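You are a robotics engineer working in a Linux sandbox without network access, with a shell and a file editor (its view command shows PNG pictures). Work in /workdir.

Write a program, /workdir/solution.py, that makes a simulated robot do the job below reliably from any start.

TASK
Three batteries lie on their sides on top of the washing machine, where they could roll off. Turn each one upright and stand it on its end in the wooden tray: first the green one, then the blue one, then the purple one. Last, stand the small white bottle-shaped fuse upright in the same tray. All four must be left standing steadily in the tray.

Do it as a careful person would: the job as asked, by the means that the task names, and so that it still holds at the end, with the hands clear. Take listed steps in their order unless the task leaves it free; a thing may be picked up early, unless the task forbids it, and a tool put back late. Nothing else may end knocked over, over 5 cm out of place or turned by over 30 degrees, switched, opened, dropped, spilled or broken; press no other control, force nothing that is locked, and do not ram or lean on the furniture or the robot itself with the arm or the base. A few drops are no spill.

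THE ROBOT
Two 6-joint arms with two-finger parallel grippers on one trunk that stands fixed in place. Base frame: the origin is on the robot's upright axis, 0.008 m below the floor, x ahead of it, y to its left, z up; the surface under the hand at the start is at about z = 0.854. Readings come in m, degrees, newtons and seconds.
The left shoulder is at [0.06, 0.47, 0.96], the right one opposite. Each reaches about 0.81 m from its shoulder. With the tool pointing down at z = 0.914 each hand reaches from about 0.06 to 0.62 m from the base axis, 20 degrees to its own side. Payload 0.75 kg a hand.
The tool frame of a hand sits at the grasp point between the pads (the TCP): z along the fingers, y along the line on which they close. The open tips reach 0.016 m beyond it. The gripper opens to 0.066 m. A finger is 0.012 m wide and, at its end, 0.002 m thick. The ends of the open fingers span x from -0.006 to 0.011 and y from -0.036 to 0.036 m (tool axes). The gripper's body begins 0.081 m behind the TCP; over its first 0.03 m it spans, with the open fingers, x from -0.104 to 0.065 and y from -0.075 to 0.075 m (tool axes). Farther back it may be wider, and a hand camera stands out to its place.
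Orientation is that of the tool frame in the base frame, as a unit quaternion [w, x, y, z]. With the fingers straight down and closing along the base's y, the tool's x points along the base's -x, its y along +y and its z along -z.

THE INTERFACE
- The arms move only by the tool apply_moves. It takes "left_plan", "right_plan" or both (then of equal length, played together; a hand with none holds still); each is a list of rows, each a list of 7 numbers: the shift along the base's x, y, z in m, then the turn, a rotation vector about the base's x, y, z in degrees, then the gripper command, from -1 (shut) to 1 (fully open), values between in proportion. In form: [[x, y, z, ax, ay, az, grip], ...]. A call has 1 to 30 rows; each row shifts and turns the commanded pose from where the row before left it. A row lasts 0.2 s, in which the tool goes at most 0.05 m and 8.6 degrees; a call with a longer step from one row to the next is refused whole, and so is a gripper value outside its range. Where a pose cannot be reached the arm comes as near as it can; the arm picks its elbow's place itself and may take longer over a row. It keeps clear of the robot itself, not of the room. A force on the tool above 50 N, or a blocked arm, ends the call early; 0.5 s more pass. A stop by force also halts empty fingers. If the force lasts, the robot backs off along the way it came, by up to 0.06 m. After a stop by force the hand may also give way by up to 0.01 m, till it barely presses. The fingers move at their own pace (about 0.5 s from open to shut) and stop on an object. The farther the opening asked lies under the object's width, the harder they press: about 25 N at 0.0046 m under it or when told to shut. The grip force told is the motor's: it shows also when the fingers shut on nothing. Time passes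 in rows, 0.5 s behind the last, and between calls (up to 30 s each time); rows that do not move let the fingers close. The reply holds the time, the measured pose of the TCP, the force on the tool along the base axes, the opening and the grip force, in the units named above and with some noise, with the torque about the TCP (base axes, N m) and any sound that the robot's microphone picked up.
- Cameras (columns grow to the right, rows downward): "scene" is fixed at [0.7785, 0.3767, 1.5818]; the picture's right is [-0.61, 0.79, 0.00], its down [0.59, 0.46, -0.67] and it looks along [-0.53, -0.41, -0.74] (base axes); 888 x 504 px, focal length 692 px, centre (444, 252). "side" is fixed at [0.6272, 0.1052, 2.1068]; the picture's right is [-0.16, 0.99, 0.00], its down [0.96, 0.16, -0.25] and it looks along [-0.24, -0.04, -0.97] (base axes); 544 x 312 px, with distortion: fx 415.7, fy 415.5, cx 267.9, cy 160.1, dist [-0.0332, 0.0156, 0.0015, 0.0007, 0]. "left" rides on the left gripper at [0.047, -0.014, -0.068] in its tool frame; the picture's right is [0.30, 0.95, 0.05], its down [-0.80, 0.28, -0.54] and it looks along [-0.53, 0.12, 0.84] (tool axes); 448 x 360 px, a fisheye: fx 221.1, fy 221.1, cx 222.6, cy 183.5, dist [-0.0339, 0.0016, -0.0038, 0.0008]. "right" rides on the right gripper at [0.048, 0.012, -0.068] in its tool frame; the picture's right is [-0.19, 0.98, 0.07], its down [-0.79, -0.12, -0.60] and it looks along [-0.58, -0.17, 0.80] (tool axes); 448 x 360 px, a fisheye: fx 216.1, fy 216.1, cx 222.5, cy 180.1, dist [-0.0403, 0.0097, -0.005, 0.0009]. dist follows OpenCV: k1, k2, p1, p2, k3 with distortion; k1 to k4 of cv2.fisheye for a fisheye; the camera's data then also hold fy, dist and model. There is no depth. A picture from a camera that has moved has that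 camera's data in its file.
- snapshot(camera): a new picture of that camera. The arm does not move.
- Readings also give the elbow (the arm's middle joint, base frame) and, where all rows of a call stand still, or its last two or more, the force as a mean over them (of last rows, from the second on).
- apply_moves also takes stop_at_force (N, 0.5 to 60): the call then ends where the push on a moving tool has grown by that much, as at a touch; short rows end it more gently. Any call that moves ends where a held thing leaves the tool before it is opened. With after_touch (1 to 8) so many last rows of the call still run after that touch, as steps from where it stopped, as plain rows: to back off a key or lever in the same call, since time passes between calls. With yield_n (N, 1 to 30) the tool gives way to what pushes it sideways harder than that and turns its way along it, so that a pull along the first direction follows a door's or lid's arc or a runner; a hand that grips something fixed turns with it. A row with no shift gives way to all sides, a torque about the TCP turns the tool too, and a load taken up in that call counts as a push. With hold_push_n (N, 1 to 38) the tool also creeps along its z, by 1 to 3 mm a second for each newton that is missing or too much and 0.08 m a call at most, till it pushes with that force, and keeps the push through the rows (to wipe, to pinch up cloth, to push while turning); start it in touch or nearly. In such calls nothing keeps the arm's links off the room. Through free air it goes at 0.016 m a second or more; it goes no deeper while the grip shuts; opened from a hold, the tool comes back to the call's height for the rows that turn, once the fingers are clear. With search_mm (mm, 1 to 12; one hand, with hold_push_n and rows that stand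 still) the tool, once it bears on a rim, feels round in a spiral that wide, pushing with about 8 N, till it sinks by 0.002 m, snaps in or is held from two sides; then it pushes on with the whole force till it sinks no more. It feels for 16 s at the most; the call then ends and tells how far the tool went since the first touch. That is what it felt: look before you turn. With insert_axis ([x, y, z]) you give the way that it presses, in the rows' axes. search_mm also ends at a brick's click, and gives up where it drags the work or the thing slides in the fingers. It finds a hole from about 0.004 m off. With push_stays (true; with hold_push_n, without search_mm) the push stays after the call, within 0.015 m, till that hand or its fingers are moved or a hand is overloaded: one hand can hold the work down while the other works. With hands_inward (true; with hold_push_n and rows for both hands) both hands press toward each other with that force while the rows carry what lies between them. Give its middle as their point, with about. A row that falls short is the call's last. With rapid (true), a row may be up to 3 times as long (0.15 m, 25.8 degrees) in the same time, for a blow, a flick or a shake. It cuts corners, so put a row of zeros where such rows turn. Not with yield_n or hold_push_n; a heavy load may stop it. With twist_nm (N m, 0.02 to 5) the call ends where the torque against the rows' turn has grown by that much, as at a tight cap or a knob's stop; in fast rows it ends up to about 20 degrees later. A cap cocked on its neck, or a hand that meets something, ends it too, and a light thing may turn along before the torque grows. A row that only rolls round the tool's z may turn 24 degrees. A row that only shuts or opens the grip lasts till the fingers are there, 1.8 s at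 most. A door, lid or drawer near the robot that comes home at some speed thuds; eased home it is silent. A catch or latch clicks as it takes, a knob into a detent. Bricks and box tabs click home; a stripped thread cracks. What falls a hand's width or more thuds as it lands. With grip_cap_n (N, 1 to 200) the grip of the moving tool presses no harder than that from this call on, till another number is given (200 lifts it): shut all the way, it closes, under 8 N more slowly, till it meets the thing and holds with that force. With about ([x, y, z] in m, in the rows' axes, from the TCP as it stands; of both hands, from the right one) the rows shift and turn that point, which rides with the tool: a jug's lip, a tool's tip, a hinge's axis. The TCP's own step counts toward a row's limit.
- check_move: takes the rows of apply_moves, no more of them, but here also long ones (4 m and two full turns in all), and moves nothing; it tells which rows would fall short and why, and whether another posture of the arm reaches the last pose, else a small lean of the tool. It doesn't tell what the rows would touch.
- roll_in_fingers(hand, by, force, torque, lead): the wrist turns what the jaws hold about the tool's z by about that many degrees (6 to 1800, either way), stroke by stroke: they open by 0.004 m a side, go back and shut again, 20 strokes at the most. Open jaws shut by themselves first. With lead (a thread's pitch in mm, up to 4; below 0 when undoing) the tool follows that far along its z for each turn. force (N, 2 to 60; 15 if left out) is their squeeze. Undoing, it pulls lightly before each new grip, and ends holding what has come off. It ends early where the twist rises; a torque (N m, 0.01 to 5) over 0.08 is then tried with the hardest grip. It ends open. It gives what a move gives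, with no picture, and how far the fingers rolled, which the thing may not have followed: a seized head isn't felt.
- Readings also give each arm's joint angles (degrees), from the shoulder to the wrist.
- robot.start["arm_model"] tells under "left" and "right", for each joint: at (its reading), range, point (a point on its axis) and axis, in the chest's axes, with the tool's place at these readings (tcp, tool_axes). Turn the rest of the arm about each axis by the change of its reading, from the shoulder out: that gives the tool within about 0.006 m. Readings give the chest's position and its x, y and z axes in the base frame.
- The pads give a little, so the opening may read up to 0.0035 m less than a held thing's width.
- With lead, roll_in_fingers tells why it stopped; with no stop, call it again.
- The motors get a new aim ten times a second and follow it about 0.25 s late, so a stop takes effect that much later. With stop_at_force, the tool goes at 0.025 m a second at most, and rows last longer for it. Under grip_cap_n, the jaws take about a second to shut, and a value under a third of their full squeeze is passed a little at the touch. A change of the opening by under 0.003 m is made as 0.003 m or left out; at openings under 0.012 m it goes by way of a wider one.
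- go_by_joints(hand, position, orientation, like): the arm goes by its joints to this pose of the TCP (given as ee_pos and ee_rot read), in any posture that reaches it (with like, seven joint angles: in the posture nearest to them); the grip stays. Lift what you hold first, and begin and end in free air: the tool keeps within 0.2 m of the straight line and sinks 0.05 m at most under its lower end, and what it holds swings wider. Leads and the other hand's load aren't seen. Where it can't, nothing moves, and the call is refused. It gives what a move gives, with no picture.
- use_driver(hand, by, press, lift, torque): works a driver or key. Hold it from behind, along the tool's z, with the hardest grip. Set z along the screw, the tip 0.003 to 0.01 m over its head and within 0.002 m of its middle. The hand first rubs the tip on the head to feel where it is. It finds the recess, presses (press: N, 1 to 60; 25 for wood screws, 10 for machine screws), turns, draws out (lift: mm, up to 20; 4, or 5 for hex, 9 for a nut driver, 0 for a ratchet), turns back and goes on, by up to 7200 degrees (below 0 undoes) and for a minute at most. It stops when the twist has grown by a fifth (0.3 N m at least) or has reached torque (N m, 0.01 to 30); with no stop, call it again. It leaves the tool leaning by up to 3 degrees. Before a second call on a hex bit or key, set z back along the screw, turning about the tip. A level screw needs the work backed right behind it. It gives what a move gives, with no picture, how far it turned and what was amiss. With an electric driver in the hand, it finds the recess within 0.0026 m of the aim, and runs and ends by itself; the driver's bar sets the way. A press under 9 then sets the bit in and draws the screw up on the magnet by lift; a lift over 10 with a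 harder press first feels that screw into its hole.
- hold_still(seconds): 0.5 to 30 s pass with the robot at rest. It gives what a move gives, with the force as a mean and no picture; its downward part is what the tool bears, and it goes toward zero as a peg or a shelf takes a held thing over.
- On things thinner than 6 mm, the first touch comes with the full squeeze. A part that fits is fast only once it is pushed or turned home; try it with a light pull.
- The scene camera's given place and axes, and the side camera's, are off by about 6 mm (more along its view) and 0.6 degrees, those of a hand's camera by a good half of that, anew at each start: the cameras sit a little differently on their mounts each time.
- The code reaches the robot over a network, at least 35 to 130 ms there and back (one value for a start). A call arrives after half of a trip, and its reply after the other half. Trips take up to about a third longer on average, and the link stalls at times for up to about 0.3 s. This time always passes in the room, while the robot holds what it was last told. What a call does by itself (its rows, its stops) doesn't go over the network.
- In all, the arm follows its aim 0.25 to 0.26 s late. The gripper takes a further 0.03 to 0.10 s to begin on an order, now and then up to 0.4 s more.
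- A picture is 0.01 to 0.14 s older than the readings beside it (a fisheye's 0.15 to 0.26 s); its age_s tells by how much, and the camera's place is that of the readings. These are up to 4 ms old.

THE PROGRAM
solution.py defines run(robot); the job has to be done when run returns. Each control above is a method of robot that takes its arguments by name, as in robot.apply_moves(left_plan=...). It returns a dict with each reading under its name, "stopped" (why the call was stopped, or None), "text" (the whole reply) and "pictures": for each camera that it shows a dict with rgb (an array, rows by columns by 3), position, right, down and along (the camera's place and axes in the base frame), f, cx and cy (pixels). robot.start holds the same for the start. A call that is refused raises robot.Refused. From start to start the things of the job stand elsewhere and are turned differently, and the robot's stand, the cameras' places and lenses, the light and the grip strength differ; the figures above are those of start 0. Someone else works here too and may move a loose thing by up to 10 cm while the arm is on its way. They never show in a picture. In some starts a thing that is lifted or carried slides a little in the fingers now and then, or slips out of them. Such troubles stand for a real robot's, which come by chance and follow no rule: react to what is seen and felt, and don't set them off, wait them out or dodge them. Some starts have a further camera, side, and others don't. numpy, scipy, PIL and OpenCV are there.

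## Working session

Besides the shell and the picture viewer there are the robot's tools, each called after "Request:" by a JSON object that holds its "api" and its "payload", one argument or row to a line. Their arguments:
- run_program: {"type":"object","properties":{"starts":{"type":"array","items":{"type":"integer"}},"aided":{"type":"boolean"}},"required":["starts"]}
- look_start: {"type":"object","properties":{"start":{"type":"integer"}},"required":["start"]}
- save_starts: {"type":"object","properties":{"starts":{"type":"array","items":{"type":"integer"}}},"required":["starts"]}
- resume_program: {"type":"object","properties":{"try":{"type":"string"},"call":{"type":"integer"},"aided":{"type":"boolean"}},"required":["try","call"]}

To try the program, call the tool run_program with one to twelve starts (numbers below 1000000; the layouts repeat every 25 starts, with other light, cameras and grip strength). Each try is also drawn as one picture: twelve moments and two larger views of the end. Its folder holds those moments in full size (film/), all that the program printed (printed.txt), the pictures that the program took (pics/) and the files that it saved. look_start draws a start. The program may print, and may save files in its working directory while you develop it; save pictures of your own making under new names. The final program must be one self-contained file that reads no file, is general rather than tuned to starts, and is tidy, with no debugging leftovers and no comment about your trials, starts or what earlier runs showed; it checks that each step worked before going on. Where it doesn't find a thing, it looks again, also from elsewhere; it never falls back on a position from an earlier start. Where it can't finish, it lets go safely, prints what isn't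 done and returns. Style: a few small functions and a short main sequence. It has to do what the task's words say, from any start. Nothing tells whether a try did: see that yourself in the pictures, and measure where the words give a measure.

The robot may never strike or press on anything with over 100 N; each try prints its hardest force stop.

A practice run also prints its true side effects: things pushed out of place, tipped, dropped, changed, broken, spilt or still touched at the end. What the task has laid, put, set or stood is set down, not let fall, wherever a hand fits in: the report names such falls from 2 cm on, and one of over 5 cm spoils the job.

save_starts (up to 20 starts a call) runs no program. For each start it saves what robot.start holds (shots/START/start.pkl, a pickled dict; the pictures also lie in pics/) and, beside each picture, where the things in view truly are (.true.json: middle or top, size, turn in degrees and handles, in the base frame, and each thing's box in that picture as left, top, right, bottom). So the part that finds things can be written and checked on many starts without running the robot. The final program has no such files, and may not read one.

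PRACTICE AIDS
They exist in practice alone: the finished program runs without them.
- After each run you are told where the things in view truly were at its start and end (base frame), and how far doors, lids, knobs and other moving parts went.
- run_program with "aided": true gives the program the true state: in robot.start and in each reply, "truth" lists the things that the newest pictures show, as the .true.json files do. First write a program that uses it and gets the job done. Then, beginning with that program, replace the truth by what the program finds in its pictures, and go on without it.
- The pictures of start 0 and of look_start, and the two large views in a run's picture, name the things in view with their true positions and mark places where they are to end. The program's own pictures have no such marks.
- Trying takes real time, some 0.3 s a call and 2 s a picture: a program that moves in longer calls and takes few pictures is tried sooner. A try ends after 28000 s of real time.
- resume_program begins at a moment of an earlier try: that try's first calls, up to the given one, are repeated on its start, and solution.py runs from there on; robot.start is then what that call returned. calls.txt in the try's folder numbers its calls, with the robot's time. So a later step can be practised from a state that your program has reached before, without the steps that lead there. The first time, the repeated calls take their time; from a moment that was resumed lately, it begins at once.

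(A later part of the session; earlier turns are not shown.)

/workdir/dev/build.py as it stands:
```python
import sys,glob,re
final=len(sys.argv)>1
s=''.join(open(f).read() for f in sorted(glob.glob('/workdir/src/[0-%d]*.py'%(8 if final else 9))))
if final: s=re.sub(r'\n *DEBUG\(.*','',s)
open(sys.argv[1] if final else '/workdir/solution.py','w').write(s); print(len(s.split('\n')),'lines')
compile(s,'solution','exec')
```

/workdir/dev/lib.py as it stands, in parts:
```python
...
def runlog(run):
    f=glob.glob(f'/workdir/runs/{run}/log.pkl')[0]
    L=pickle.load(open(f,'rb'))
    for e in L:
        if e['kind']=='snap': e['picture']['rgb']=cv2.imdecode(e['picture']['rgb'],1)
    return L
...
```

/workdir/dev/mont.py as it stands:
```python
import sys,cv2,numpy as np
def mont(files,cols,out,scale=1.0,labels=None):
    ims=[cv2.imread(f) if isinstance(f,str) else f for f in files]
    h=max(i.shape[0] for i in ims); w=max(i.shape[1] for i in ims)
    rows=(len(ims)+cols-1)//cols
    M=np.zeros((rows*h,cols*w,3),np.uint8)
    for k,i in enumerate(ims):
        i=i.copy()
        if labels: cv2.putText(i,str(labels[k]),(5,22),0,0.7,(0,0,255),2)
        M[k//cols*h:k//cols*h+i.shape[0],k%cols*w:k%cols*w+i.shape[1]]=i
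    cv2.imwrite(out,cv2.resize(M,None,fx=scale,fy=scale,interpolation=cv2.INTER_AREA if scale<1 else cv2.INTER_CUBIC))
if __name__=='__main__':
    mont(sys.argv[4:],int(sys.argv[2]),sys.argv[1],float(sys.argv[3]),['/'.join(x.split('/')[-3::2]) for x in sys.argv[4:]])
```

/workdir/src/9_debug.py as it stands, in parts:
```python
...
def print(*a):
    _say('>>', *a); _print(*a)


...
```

```bash
cd /workdir; python3 dev/build.py; cat dev/show.py dev/zoom.py dev/lib.py
```

```text
1222 lines
from lib import *
# show.py run cols scale idx...
S=snaps(sys.argv[1]); I=list(map(int,sys.argv[4:])); ims=[]
for i in I:
    e=S[i]; w=world_of(e); v=w.view(e['camera'],e['picture']); ims.append(overlay(w,v,e['picture']['rgb'],float(sys.argv[3])))
mont(ims,int(sys.argv[2]),'/workdir/pics/a.png',1,I)
from lib import *
# zoom.py name cols RUN:idx ...   raw crops round a thing
name=sys.argv[1]; ims=[]; C={}
for a in sys.argv[3:]:
    r,i,name=(a.split(':')+[sys.argv[1]])[:3]
    if r not in C: C[r]=snaps(r)
    e=C[r][int(i)]; w=world_of(e); v=w.view(e['camera'],e['picture'])
    if name not in w.places: w=world_of(C[r][6]); w.reading=world_of(e).reading
    c=(inv(w.eye(v.camera))@w.place(name))[:3,3]; p=v.pixels(c); h=max(14,int(45*v.focal/norm(c))); k=130/h
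    M=np.array([[k,0,130-k*p[0]],[0,k,130-k*p[1]]]); im=cv2.warpAffine(np.ascontiguousarray(e['picture']['rgb'][...,::-1]),M,(260,260),flags=cv2.INTER_CUBIC)
    im=np.uint8(255*(im/255)**float(os.environ.get('G',1)))
    hull=apply(inv(w.eye(v.camera))@w.place(name),w.shape(name).hull)
    for q in v.pixels(v.outline(name,hull)[0]@hull)[::2]: cv2.circle(im,tuple(np.int32((M[:,:2]@q+M[:,2])*8).tolist()),6,(0,0,255),-1,cv2.LINE_AA,3)
    ims.append(im)
mont(ims,int(sys.argv[2]),'/workdir/pics/a.png',1,[a[9:] for a in sys.argv[3:]])
import sys,glob,pickle,json,types,os
import numpy as np, cv2
sys.path.insert(0,'/workdir/dev')
from mont import mont
np.set_printoptions(precision=2,suppress=True,linewidth=200,formatter={'float':lambda x:'%5.1f'%x})
src=''.join(open(f).read() for f in sorted(glob.glob('/workdir/src/[0-8]*.py')))
open('/tmp/sol.py','w').write(src+'\nHOOKS={}\ndef DEBUG(k,l):\n    if k in HOOKS: HOOKS[k](l)\n')
sys.path.insert(0,'/tmp')
import sol
from sol import *
def truth(i):
    tr=json.load(open(f'/workdir/shots/{i%25}/pics/000_scene.true.json'))['things']; o={}
    for nm,t in zip(CELLS,[t for t in tr if 'cell' in t['name']]):
        h=t['yaw']-90; a=np.array([np.cos(np.radians(h)),np.sin(np.radians(h))]); o[nm]=(np.array(t['centre'][:2])*1000-5.65*a,h)
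    t=[t for t in tr if 'tray' in t['name'] and 'centre' in t][0]; o['tray']=(np.array(t['centre'][:2])*1000,t['yaw']+90); o['top']=t['foot_top_z'][0]*1000
    t=[t for t in tr if 'fuse' in t['name']][0]; o['fuse']=(np.array(t['centre'][:2])*1000,0)
    return o
def start(i): return pickle.load(open(f'/workdir/shots/{i}/start.pkl','rb'))
def starts(): return sorted(int(x) for x in os.listdir('/workdir/shots'))
def cached(i):
    d=pickle.load(open('/tmp/w%d.pkl'%(i//20),'rb'))[i]; s=start(i); w=World(s); w.__dict__.update(d)
    return w,[w.view(c,p) for c,p in sorted(s['pictures'].items(),key=lambda a:a[0] in SIDE)]
def runlog(run):
    f=glob.glob(f'/workdir/runs/{run}/log.pkl')[0]
    L=pickle.load(open(f,'rb'))
    for e in L:
        if e['kind']=='snap': e['picture']['rgb']=cv2.imdecode(e['picture']['rgb'],1)
    return L
def snaps(run): return [e for e in runlog(run) if e['kind']=='snap']
def world_of(e):
    import copy
    w=World.__new__(World); d=copy.deepcopy(e['world']); b=Belief(); b.__dict__.update(d['belief']); w.__dict__.update(d); w.belief=b; w.__dict__.setdefault("snags",[])
    return w
def overlay(w,v,rgb,k=2):
    im=cv2.resize(rgb[...,::-1],None,fx=k,fy=k,interpolation=cv2.INTER_CUBIC)
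    for n in w.places:
        hull=apply(inv(w.eye(v.camera))@w.place(n),w.shape(n).hull)
        for p in v.pixels(v.outline(n,hull)[0]@hull):
            if abs(p).max()<2000: cv2.circle(im,tuple(np.int32((p+.5)*k*8-4).tolist()),8,(0,0,255),-1,cv2.LINE_AA,3)
    return im
def true_near(e,p,kind):
    c=[t for t in e['truth'] or [] if kind in t['name'] and 'centre' in t]
    return min(c,key=lambda t:norm(np.array(t['centre'])*1000-p)) if c else None
```

Request:
{"api": "run_program", "payload": {
  "starts": [203,201]
}}

```text
start 203: the program ran to its end; ended at 349 s after 217 calls; force stops 0; side effects: none; picture: runs/019_start203/film.png
truly, at the start (base frame, m): rechargeable cell middle [0.498, -0.192, 0.853], turned 96.0 degrees; peg tray top [0.66, -0.081, 0.849], turned -109.0 degrees; rechargeable cell middle [0.466, 0.017, 0.853], turned 88.0 degrees; rechargeable cell middle [0.511, 0.191, 0.853], turned 163.0 degrees; bottle fuse middle [0.625, -0.183, 0.866], turned -128.0 degrees; tumble dryer program dial middle [0.287, -0.754, 0.793], turned to -100.0 degrees (shut -100.0, open 100.0); washing machine program dial middle [0.391, -0.031, 0.796], turned to -24.0 degrees (shut -120.0, open 120.0); dryer water tank middle [0.473, -0.566, 0.788], turned -97.0 degrees; tumble dryer start button middle [0.266, -0.983, 0.799], slid to -0.0 (shut 0.0, open 0.003); artificial blossom tree middle [0.562, -0.666, 1.472], turned -96.0 degrees; soap drawer middle [0.515, 0.137, 0.778], slid to 0.0 (shut 0.0, open 0.19)
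truly, at the end (base frame, m): rechargeable cell middle [0.649, -0.112, 0.874], turned 130.0 degrees; peg tray top [0.66, -0.081, 0.849], turned -109.0 degrees; rechargeable cell middle [0.592, -0.09, 0.874], turned 162.0 degrees; rechargeable cell middle [0.613, -0.034, 0.874], turned 59.0 degrees; bottle fuse middle [0.707, -0.127, 0.87], turned -147.0 degrees; washing machine start button middle [0.364, -0.302, 0.799], slid to -0.0 (shut 0.0, open 0.003); washing machine power button middle [0.369, -0.262, 0.799], slid to -0.0 (shut 0.0, open 0.003); washing machine program dial middle [0.391, -0.031, 0.796], turned to -24.0 degrees (shut -120.0, open 120.0); dryer water tank middle [0.473, -0.566, 0.788], turned -97.0 degrees; soap drawer middle [0.515, 0.137, 0.778], slid to 0.0 (shut 0.0, open 0.19)
truly, parts that move: tumble dryer program dial turns from -100 (shut) to 100 (open) degrees: -100 at the start, -100 to -100 on the way, -100 at the end; washing machine program dial turns from -120 (shut) to 120 (open) degrees: -24 at the start, -24 to -24 on the way, -24 at the end; tumble dryer start button slides from 0 (shut) to 3 (open) mm: -0 at the start, -0 to -0 on the way, -0 at the end; soap drawer slides from 0 (shut) to 190 (open) mm: 0 at the start, 0 to 0 on the way, 0 at the end; washing machine start button slides from 0 (shut) to 3 (open) mm: -0 at the start, -0 to -0 on the way, -0 at the end; washing machine power button slides from 0 (shut) to 3 (open) mm: -0 at the start, -0 to -0 on the way, -0 at the end; washing machine door turns from 0 (shut) to 125 (open) degrees: 0 at the start, 0 to 0 on the way, 0 at the end; washing machine drum shell turns from 0 (shut) to 120 (open) degrees: 0 at the start, 0 to 0 on the way, 0 at the end

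start 201: the program ran to its end; ended at 332 s after 193 calls; force stops 0; side effects: none; picture: runs/019_start201/film.png
truly, at the start (base frame, m): rechargeable cell middle [0.45, 0.246, 0.862], turned 90.0 degrees; peg tray top [0.547, 0.039, 0.859], turned -109.0 degrees; rechargeable cell middle [0.381, 0.039, 0.862], turned 158.0 degrees; rechargeable cell middle [0.438, 0.168, 0.862], turned -156.0 degrees; bottle fuse middle [0.495, -0.097, 0.876], turned 126.0 degrees; washing machine power button middle [0.289, -0.159, 0.809], slid to -0.0 (shut 0.0, open 0.003); washing machine start button middle [0.286, -0.199, 0.809], slid to -0.0 (shut 0.0, open 0.003); washing machine program dial middle [0.299, 0.073, 0.806], turned to -24.0 degrees (shut -120.0, open 120.0); soap drawer middle [0.414, 0.247, 0.787], slid to 0.0 (shut 0.0, open 0.19); peg tray middle [0.547, 0.039, 0.867], turned -109.0 degrees; beaker middle [0.673, 0.27, 0.902], turned 40.0 degrees
truly, at the end (base frame, m): rechargeable cell middle [0.614, 0.048, 0.884], turned 80.0 degrees; peg tray top [0.547, 0.039, 0.859], turned -109.0 degrees; rechargeable cell middle [0.591, -0.009, 0.884], turned 60.0 degrees; rechargeable cell middle [0.559, 0.067, 0.884], turned 100.0 degrees; bottle fuse middle [0.537, 0.012, 0.88], turned 120.0 degrees; washing machine start button middle [0.286, -0.199, 0.809], slid to -0.0 (shut 0.0, open 0.003); washing machine power button middle [0.289, -0.159, 0.809], slid to -0.0 (shut 0.0, open 0.003); soap drawer middle [0.414, 0.247, 0.787], slid to 0.0 (shut 0.0, open 0.19); dryer water tank middle [0.408, -0.458, 0.798], turned -94.0 degrees; washing machine program dial middle [0.299, 0.073, 0.806], turned to -24.0 degrees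 (shut -120.0, open 120.0); peg tray middle [0.547, 0.039, 0.867], turned -109.0 degrees; beaker middle [0.673, 0.27, 0.902], turned 40.0 degrees; tumble dryer program dial middle [0.233, -0.655, 0.803], turned to -100.0 degrees (shut -100.0, open 100.0)
truly, parts that move: washing machine power button slides from 0 (shut) to 3 (open) mm: -0 at the start, -0 to -0 on the way, -0 at the end; washing machine start button slides from 0 (shut) to 3 (open) mm: -0 at the start, -0 to -0 on the way, -0 at the end; washing machine program dial turns from -120 (shut) to 120 (open) degrees: -24 at the start, -24 to -24 on the way, -24 at the end; soap drawer slides from 0 (shut) to 190 (open) mm: 0 at the start, 0 to 0 on the way, 0 at the end; tumble dryer program dial turns from -100 (shut) to 100 (open) degrees: -100 at the start, -100 to -100 on the way, -100 at the end; washing machine door turns from 0 (shut) to 125 (open) degrees: 0 at the start, 0 to 0 on the way, 0 at the end
Setback - the left hand was held up while on its way
Setback - a move was refused: row 1 steps farther than a row can; nothing moved
```

```bash
cd /workdir; grep -n ">>" runs/019_start201/trace.txt; n=$(grep -n ">>" runs/019_start201/trace.txt | head -1 | cut -d: -f1); sed -n "$((n-22)),$((n+22))p" runs/019_start201/trace.txt | cut -c1-260
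```

```text
104:>> Setback - the left hand was held up while on its way
105:>> Setback - a move was refused: row 1 steps farther than a row can; nothing moved
#27 t=129 scene survey
#28 t=129 side survey
#29 t=129 left survey fin 26/27 fin 33/34
#30 t=129 right survey fin 33/35 fin 14/17 tra 133/160 tra 156/160 tra 158/160 tra 157/160 gre 48/48(+2.0+1.2) gre 41/48(+1.1+1.0) gre 40/48(+1.2+2.2) blu 32/48(+1.4+1.7) blu 42/48(+1.6+1.2) blu 39/48(+1.0+1.8) pur 37/48(+2.0+0.7) pur 25/48 pur 35/48(+0.9+0.4)
SURVEY top 854.7 tray [546.8 38.7] 160U s0.0 green [430.1 271.1] 90 s10.0 blue [379.3 34.3] 68 s6.2 purple [440.7 162.4] 115 s3.8 fuse [496.9 -96.8] 138U s0.0 missing [] clutter 262 spots 60
   offsets [-0.7 0.0 0.1 1.6 -0.1 2.6] [-0.7 -0.4 0.7 2.1 -0.9 -1.0] sizes [-0.9 -0.4 -0.3 0.3 0.3]
MOVE green left cost 9 tilt -42 -> [613.0 47.0]T open 27
    travel level max 193
    pick/travel l rows 33 err [-0.8 1.5 -0.4] [0.1 1.3 -0.1]
#31 t=141 left pick fin 32/32 fin 27/35
#32 t=141 scene pick/check_others
#33 t=141 side pick/check_others gre 44/48(+1.6+1.8)
    pick/settle l rows 5 err [0.2 -0.5 -0.3] [0.2 0.1 -0.3]
#34 t=145 left pick gre 38/41(+1.5+1.6)
    pick/settle l rows 3 err [-1.6 -0.8 0.7] [-0.1 -0.2 0.0]
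    pick/settle l rows 1 err [-1.9 -0.8 -0.5] [-0.2 0.1 0.0]
    gap 13.4
#35 t=150 left check_load gre 28/29
    in hand [10.7 -0.0 19.7] pivot -132.1 skew -0.2 gap 13.4 at [428.8 272.0 861.4] tilt 90.1
    set_down/travel/rise_to l rows 5 err [-0.3 -0.1 -5.0] [0.0 0.2 -0.2]
    travel level max 292
    set_down/travel l rows 34 err [-109.4 150.2 175.8] [-32.0 47.8 42.4]
>> Setback - the left hand was held up while on its way
>> Setback - a move was refused: row 1 steps farther than a row can; nothing moved
#36 t=159 scene survey
#37 t=159 side survey
#38 t=159 left survey
#39 t=159 right survey fin 33/35 fin 14/17 tra 134/160 tra 156/160 tra 113/125 tra 156/160 blu 31/48(+1.4+1.7) blu 43/48(+1.6+1.1) pur 36/48(+2.0+0.9) pur 26/48 pur 42/48(+1.5+0.8) fus 40/48 fus 36/48 fus 41/48
SURVEY top 854.9 tray [546.8 38.9] 160U s0.0 green [490.5 185.7] 57 s12.1 blue [379.2 34.5] 69 s7.2 purple [440.2 162.7] 115 s5.2 fuse [496.7 -96.4] 134U s0.0 missing [] clutter 264 spots 61
   offsets [-0.7 -0.0 0.0 1.7 -0.0 2.6] [-0.7 -0.4 0.7 2.1 -0.9 -1.0] sizes [-0.9 -0.5 -0.3 0.3 0.4]
#40 t=159 left check_load gre 33/33
    in hand [11.0 0.1 19.0] pivot -132.0 skew -0.0 gap 13.4 at [490.2 185.8 1115.8] tilt 56.3
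    travel level max 247
    set_down/travel l rows 16 err [-5.8 3.7 3.2] [0.3 1.0 -2.1]
#41 t=167 left set_down/check_load gre 26/28
    in hand [10.9 0.1 19.4] pivot -132.8 skew -0.0 gap 13.4 at [607.6 50.4 938.4] tilt 0.3 tra 67/67
#42 t=167 scene set_down/check_others
#43 t=167 side set_down/check_others
    set_down/settle l rows 6 err [-0.1 1.5 1.5] [-0.1 0.1 0.1]
    set_down/settle l rows 1 err [0.3 -0.6 -0.6] [0.2 -0.2 0.0]
#44 t=171 left set_down/check_load gre 30/30
    in hand [10.7 0.1 19.7] pivot -132.1 skew -0.1 gap 13.4 at [614.2 46.3 890.9] tilt 0.6 tra 67/73
    set_down/touch_down l rows 9 err [0.4 0.3 4.9] [-0.0 -0.1 -0.0]
    set_down/touch_down l rows 2 err [-0.1 -0.3 0.2] [0.0 -0.2 -0.1]
    early 0.1
```

```bash
cd /workdir; grep -n "MOVE\|SURVEY\|>>" runs/019_start203/trace.txt | cut -c1-260; ls runs/018_start203/pics/*.png | sed 's/.*\///;s/.png//' | tr '\n' ' '; cat runs/018_start203/pics/150_right.json
```

```text
9:SURVEY top 848.1 tray [657.1 -80.7] 161U s0.0 green [487.1 -192.6] 5 s0.9 blue [455.3 17.3] -1 s0.2 purple [504.5 186.3] 74 s1.2 fuse [620.1 -182.0] -113U s0.0 missing [] clutter 0 spots 0
49:SURVEY top 846.5 tray [660.3 -85.6] 160U s0.0 green [490.4 -196.2] 5 s5.1 blue [460.2 13.8] -2 s5.3 purple [510.0 182.0] 72 s3.7 fuse [622.6 -186.8] -118U s0.0 missing [] clutter 67 spots 46
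51:MOVE green right cost 14 tilt -0 -> [466.0 -198.0] open 27
86:SURVEY top 846.6 tray [660.1 -86.1] 160U s0.0 green [464.7 -198.8] 150 s7.6 blue [460.1 13.4] -2 s5.6 purple [510.0 182.2] 73 s4.5 fuse [622.2 -187.2] -115U s0.0 missing [] clutter 64 spots 45
88:MOVE green right cost 10 tilt -42 -> [650.0 -114.0]T open 27
121:SURVEY top 846.6 tray [659.3 -86.6] 160U s0.0 green [645.2 -118.0] 140U s8.9 blue [459.4 13.2] -2 s6.0 purple [509.8 181.7] 73 s5.3 fuse [621.3 -187.6] -124U s0.0 missing [] clutter 63 spots 45
123:MOVE blue right cost 15 tilt 33 -> [466.0 -198.0] open 27
161:SURVEY top 846.8 tray [659.1 -86.3] 160U s0.0 green [645.1 -117.7] 147U s8.9 blue [466.8 -195.7] 119 s7.9 purple [509.2 180.9] 72 s6.6 fuse [621.3 -187.4] -129U s0.0 missing [] clutter 64 spots 46
163:MOVE blue right cost 11 tilt -42 -> [592.0 -94.0]T open 27
198:SURVEY top 846.9 tray [658.6 -86.4] 160U s0.0 green [644.5 -117.6] 142U s8.9 blue [589.3 -95.3] 136U s9.2 purple [509.0 180.8] 72 s7.9 fuse [620.5 -187.1] -128U s0.0 missing [] clutter 65 spots 46
200:MOVE purple left cost 11 tilt -30 -> [612.0 -38.0]T open 27
237:SURVEY top 846.6 tray [658.7 -87.1] 160U s0.0 green [644.8 -118.3] 140U s8.9 blue [589.9 -96.1] 136U s9.2 purple [611.4 -40.1] 136U s9.6 fuse [621.0 -187.8] -130U s0.0 missing [] clutter 67 spots 46
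239:MOVE fuse right cost 24 tilt 45 -> [705.0 -136.0]T open 35
275:SURVEY top 846.7 tray [658.4 -86.8] 160U s0.0 green [644.8 -118.0] 142U s8.9 blue [589.3 -95.6] 140U s9.2 purple [611.0 -39.5] 142U s9.6 fuse [702.1 -134.2] 157U s0.0 missing [] clutter 66 spots 41
000_left 000_right 000_scene 000_side 004_scene 005_side 006_left 007_right 010_left 012_left 015_left 017_left 020_left 025_right 027_right 030_right 032_right 035_right 038_scene 039_side 040_left 041_right 044_right 045_scene 046_side 051_right 054_right 059_right 060_scene 061_side 064_right 072_scene 073_side 074_left 075_right 078_right 079_scene 080_side 086_right 090_right 094_right 095_scene 096_side 099_right 110_scene 111_side 112_left 113_right 116_right 117_scene 118_side 122_right 127_right 132_right 133_scene 134_side 137_right 145_scene 146_side 147_left 148_right 150_right 151_scene 152_side 155_right 159_right 163_right 164_scene 165_side 167_right 174_scene 175_side 176_left 177_right 179_right 180_scene 181_side 184_scene 185_side 186_left 187_right 189_left 190_scene 191_side 194_scene 195_side 196_left 197_right 199_left 200_scene 201_side 204_scene 205_side 206_left 207_right 209_right 210_scene 211_side 214_scene 215_side 216_left 217_right 219_left 220_scene 221_side 226_left 229_left 237_scene 238_side 239_left 240_right 242_left 243_scene 244_side {"position": [0.4289, -0.1898, 0.9877], "right": [-0.598, -0.7959, -0.0934], "down": [-0.7934, 0.6045, -0.0721], "along": [0.1138, 0.031, -0.9931], "f": 224.8, "cx": 221.1, "cy": 176.3, "fy": 224.8, "dist": [-0.058, 0.0057, -0.006, 0.0015], "model": "fisheye", "age_s": 0.206}
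```

```bash
cd /workdir/dev; cat > t30.py <<'EOF'
from lib import *
L=runlog('019_start201')
for i,e in enumerate(L):
    if e['kind']=='move' and 149<e['reply']['time']<168:
        (k,rows),=e['args'].items(); r=e['reply']; rows=np.array(rows)
        print(i,k,len(rows),r['time'],r['stopped'],r['left_ee_pos'],r['left_joint angles'],r['left_wrist_force'])
        print('  sum',rows[:,:3].sum(0)*1000, 'max',np.linalg.norm(rows[:,:3],axis=1).max()*1000,np.linalg.norm(rows[:,3:6],axis=1).max())
        if len(rows)in(30,6): print(r['text']); print((rows[:,:6]*[1000,1000,1000,1,1,1]))
EOF
python3 t30.py
```

```text
72 left_plan 3 149.8 None [0.4246, 0.2923, 0.8659] [7.2, 19.1, 0.0, 114.6, 52.5, 55.5, 58.0] [-14.3, -0.4, 4.8]
  sum [  0.0   0.0   0.0] max 0.0 0.0
74 left_plan 7 153.4 None [0.4245, 0.2924, 0.8863] [7.3, 16.6, 0.0, 113.5, 50.4, 57.9, 61.5] [-2.1, -1.0, -10.3]
  sum [  3.1  -0.1  39.6] max 8.009166588837541 1.148122850963506
75 left_plan 30 157.1 None [0.4983, 0.2544, 1.1712] [18.0, 36.2, 0.0, 14.5, 23.6, 119.2, 85.2] [-10.3, 3.5, -4.2]
  sum [176.0 -194.7 100.5] max 26.535009131639853 6.987114767307399
time: 157.1
left_ee_pos: [0.4983, 0.2544, 1.1712]
left_ee_rot: [-0.079, -0.445, 0.875, -0.172]
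left_wrist_force: [-10.3, 3.5, -4.2]
left_moment: [-0.18, -0.19, 0.06]
left_finger_gap: 0.0134
left_gripper_force: 32.7
left_joint angles: [18.0, 36.2, 0.0, 14.5, 23.6, 119.2, 85.2]
left_elbow: [0.274, 0.4, 1.167]
left hand out of reach, approached as far as the arm can: row 15 (row 15: the arm is stretched; short by 0.01 m and 3.0 degrees)
right_ee_pos: [0.2749, -0.3064, 1.031]
right_ee_rot: [0.264, -0.407, 0.868, 0.107]
right_wrist_force: [8.9, 9.3, 3.4]
right_moment: [0.04, -0.37, -0.04]
right_finger_gap: 0.0659
right_gripper_force: 0.1
right_joint angles: [30.7, -37.2, 0.0, 134.2, 11.4, 51.5, -24.2]
right_elbow: [-0.0549, -0.538, 1.2351]
left joints allow a turn about the tool's z of: [260.0, -90.0]
chest position: [-0.0, -0.0, 0.9599]
chest axes: [[1.0, 0.0, 0.0], [0.0, 1.0, 0.0], [0.0, 0.0, 1.0]]
[[  5.5  -2.4  25.1  -0.7  -0.1  -0.0]
 [  3.7  -1.6  25.3  -0.4  -0.1  -0.0]
 [  1.9  -0.8  25.3  -0.2  -0.0  -0.0]
 [  0.2   0.1  25.2   0.0   0.0   0.0]
 [ -1.5   0.8  25.0   0.2   0.0   0.1]
 [ -3.2   1.6  24.7   0.4   0.0   0.2]
 [ -4.8   2.4  24.2   0.6   0.0   0.4]
 [ -0.9   0.5   4.3   0.6   1.4   0.1]
 [  9.0  -5.2   9.2   2.9  -2.0  -4.4]
 [  8.0  -4.6  16.6   2.4  -2.3  -3.7]
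 [  6.1  -3.4  23.3   1.9  -1.9  -2.8]
 [  9.9  -6.0  19.6   2.9  -3.0  -4.4]
 [ 11.8  -7.5  14.2   3.3  -3.5  -5.0]
 [ 12.2  -8.4   8.5   3.2  -3.6  -5.0]
 [ 12.6  -9.6   3.3   3.2  -3.8  -5.0]
 [  6.1  -7.6  -3.7   2.9  -3.9  -4.5]
 [  5.1  -7.5  -5.1   3.1  -3.9  -4.8]
 [  7.8  -9.3  -6.8   3.1  -4.0  -4.8]
 [ 10.7 -11.8  -9.1   3.0  -4.2  -4.7]
 [ 13.5 -14.6 -12.7   3.0  -4.2  -4.5]
 [ 13.5 -14.9 -14.7   2.4  -3.6  -3.7]
 [ 10.2 -14.9  -9.5   2.5  -3.9  -3.8]
 [  8.7 -17.2  -5.8   2.8  -4.6  -4.3]
 [ 10.0 -19.1 -10.8   2.6  -4.4  -3.9]
 [  9.6 -15.4 -16.9   1.5  -2.7  -2.3]
 [ -0.0  -2.5  11.5  -0.4  -1.8  -0.6]
 [  7.0  -5.2 -15.4   0.4  -1.0   0.0]
 [  5.2  -5.1 -23.3   0.6  -0.9  -0.4]
 [  1.2  -3.5 -25.0   0.4  -0.7  -0.8]
 [ -3.0  -1.9 -26.3   0.3  -0.5  -1.1]]
76 left_plan 6 159.2 None [0.4963, 0.198, 1.1316] [28.2, 27.2, 0.0, 38.7, 9.8, 99.5, 72.3] [-7.0, 5.6, -4.5]
  sum [  1.0 -55.3 -34.6] max 27.120078729926057 6.969679393793205
time: 159.2
left_ee_pos: [0.4963, 0.198, 1.1316]
left_ee_rot: [0.019, -0.349, 0.925, -0.15]
left_wrist_force: [-7.0, 5.6, -4.5]
left_mean force: [-15.63, 8.75, -11.37]
left_moment: [0.1, 0.33, -0.05]
left_finger_gap: 0.0134
left_gripper_force: 32.6
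left_joint angles: [28.2, 27.2, 0.0, 38.7, 9.8, 99.5, 72.3]
left_elbow: [0.2269, 0.3801, 1.2001]
right_ee_pos: [0.2749, -0.3064, 1.031]
right_ee_rot: [0.264, -0.407, 0.868, 0.107]
right_wrist_force: [10.4, 7.9, 3.7]
right_mean force: [9.44, 7.9, 3.81]
right_moment: [0.08, -0.37, -0.02]
right_finger_gap: 0.0659
right_gripper_force: 0.1
right_joint angles: [30.7, -37.2, 0.0, 134.2, 11.4, 51.6, -24.2]
right_elbow: [-0.0549, -0.538, 1.2351]
left joints allow a turn about the tool's z of: [240.0, -100.0]
chest position: [-0.0, -0.0, 0.9599]
chest axes: [[1.0, 0.0, 0.0], [0.0, 1.0, 0.0], [0.0, 0.0, 1.0]]
[[ -5.0  -0.5 -26.6   0.3   0.1  -1.1]
 [  2.5  -9.4 -13.6   1.8  -1.2  -1.6]
 [  2.9 -22.2   3.0   2.4  -5.1  -3.8]
 [  0.6 -23.2   2.7   2.4  -5.3  -3.8]
 [  0.0   0.0   0.0   0.0   0.0   0.0]
 [  0.0   0.0   0.0   0.0   0.0   0.0]]
82 left_plan 18 166.8 None [0.5987, 0.0474, 0.962] [44.9, 46.1, 0.0, 49.4, -33.8, 47.1, 43.8] [8.4, -6.1, 5.9]
  sum [104.2 -153.0 -171.7] max 24.450631021771915 6.744263078533678
```

```bash
cd /workdir/dev; cat > t31.py <<'EOF'
from lib import *
N='116_right 150_right 155_right 159_right 167_right 179_right 189_left 199_left 209_right 219_left 226_left 229_left 242_left'.split()
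ims=[cv2.imread(f'/workdir/runs/018_start203/pics/{n}.png') for n in N]
mont(ims,4,'/workdir/pics/a.png',1,N)
EOF
python3 t31.py
```

```text
(no output)
```

View /workdir/pics/a.png

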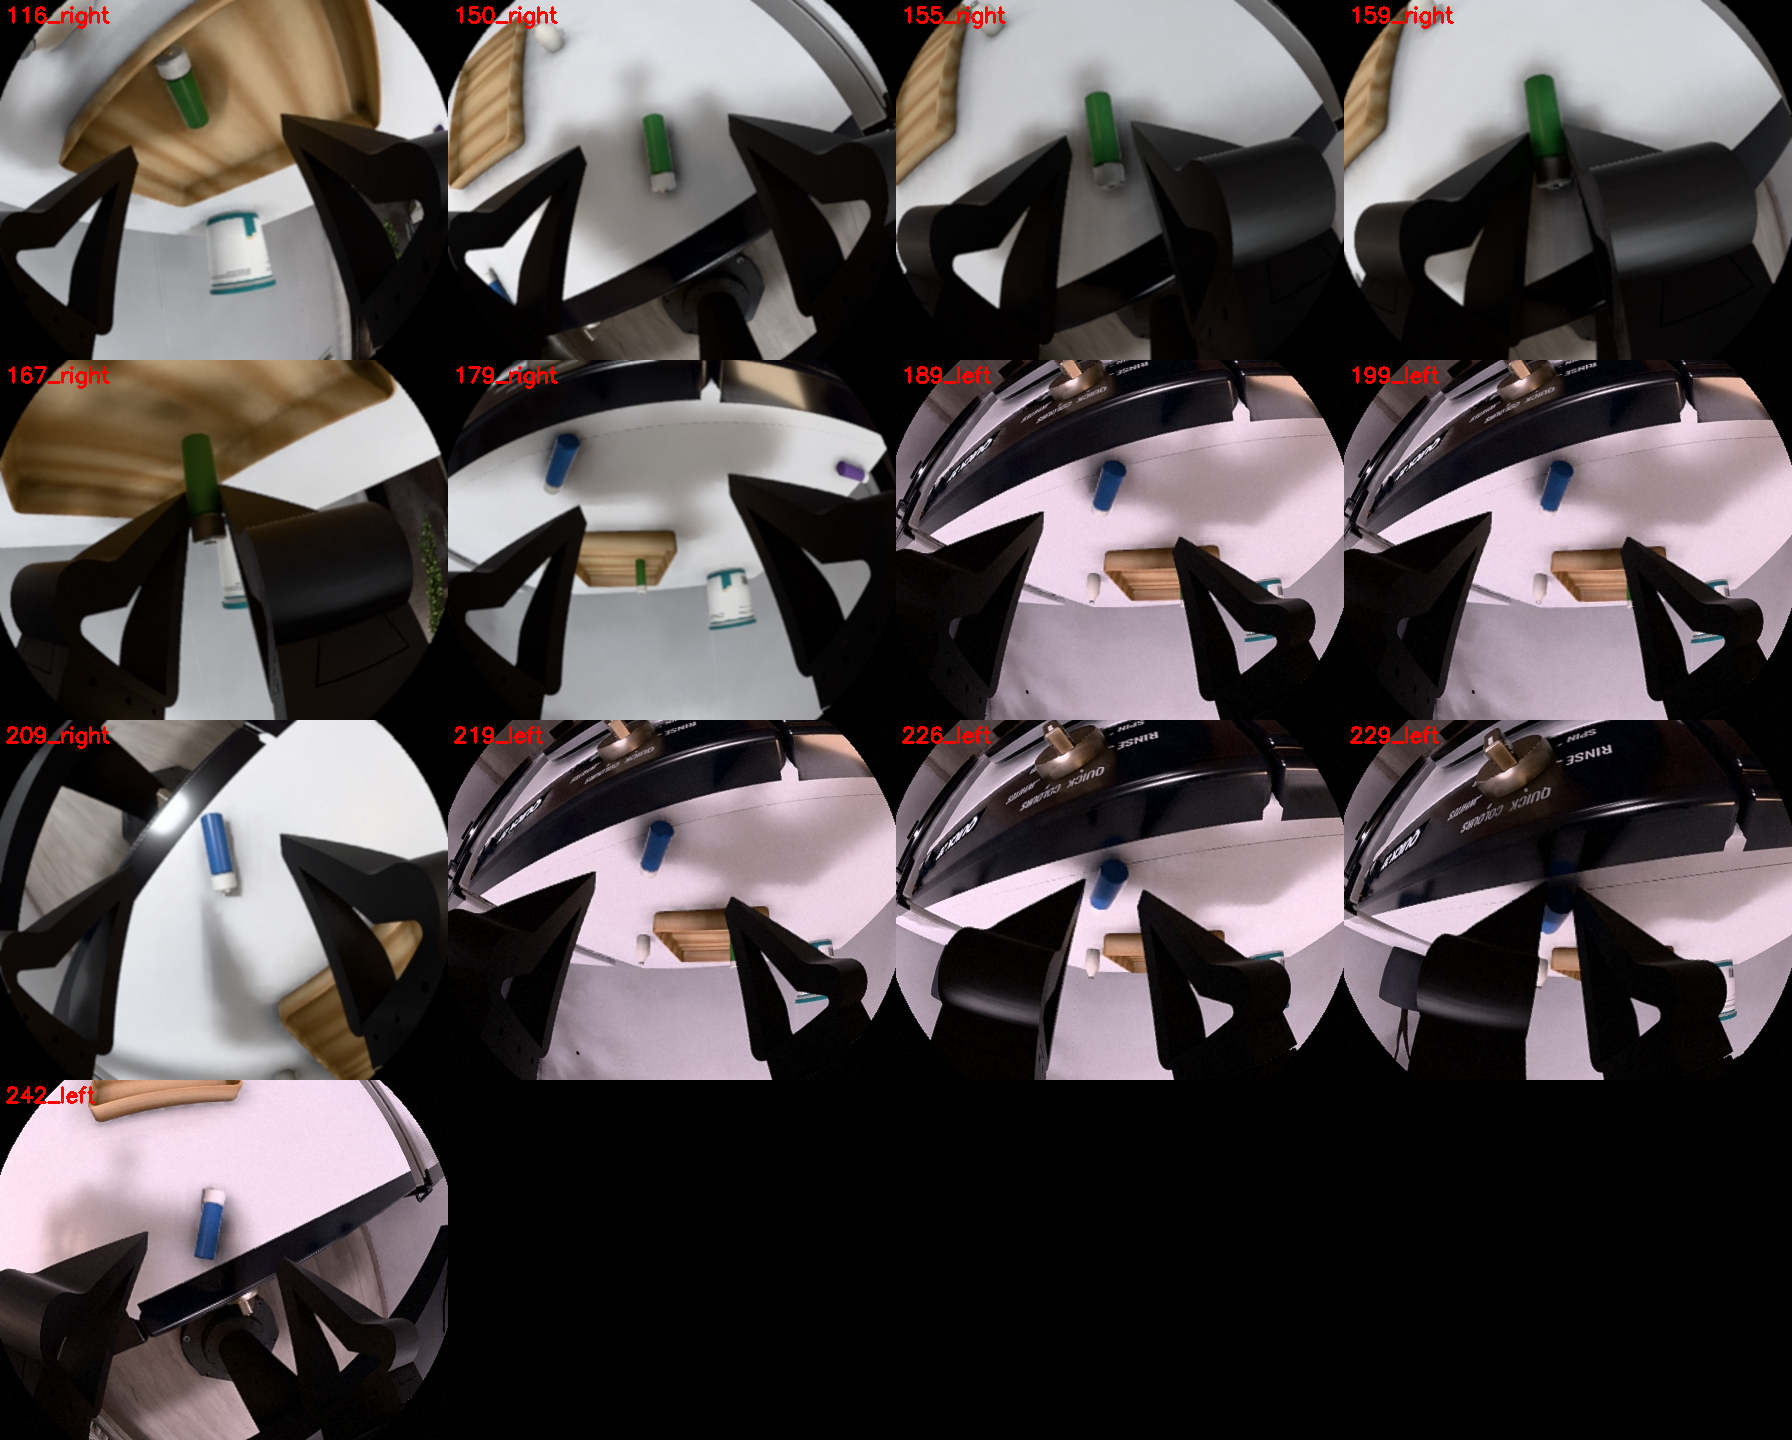

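Request:
{"api": "save_starts", "payload": {
  "starts": [203]
}}

```text
shots/203: start.pkl, pics/000_scene.true.json, pics/000_right.true.json, pics/000_left.true.json, pics/000_side.true.json
```

```bash
cd /workdir/dev; cat > t31.py <<'EOF'
from lib import *
N='044_right 051_right 054_right 064_right 078_right 086_right 090_right 094_right 099_right'.split()
ims=[cv2.imread(f'/workdir/runs/018_start203/pics/{n}.png') for n in N]
mont(ims,3,'/workdir/pics/a.png',.8,N)
EOF
python3 t31.py; sed -n 60,100p ../runs/018_start203/calls.txt | tr '\n' ';'
```

```text
60 113.5 s snapshot;61 120.8 s apply_moves;62 120.8 s snapshot;63 121.0 s snapshot;64 121.1 s snapshot;65 123.0 s apply_moves;66 124.9 s apply_moves;67 126.1 s apply_moves;68 127.4 s apply_moves;69 127.5 s snapshot;70 129.3 s apply_moves;71 130.4 s apply_moves;72 131.8 s apply_moves;73 131.8 s snapshot;74 134.8 s apply_moves;75 139.8 s apply_moves;76 139.8 s snapshot;77 140.0 s snapshot;78 140.2 s snapshot;79 142.8 s apply_moves;80 143.9 s apply_moves;81 144.0 s snapshot;82 146.7 s apply_moves;83 148.0 s apply_moves;84 149.4 s apply_moves;85 151.1 s apply_moves;86 152.5 s apply_moves;87 154.8 s apply_moves;88 159.4 s apply_moves;89 160.7 s apply_moves;90 160.8 s snapshot;91 160.9 s snapshot;92 161.0 s snapshot;93 161.2 s snapshot;94 171.6 s apply_moves;95 171.6 s snapshot;96 171.8 s snapshot;97 171.9 s snapshot;98 173.8 s apply_moves;99 175.9 s apply_moves;100 177.1 s apply_moves;
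```

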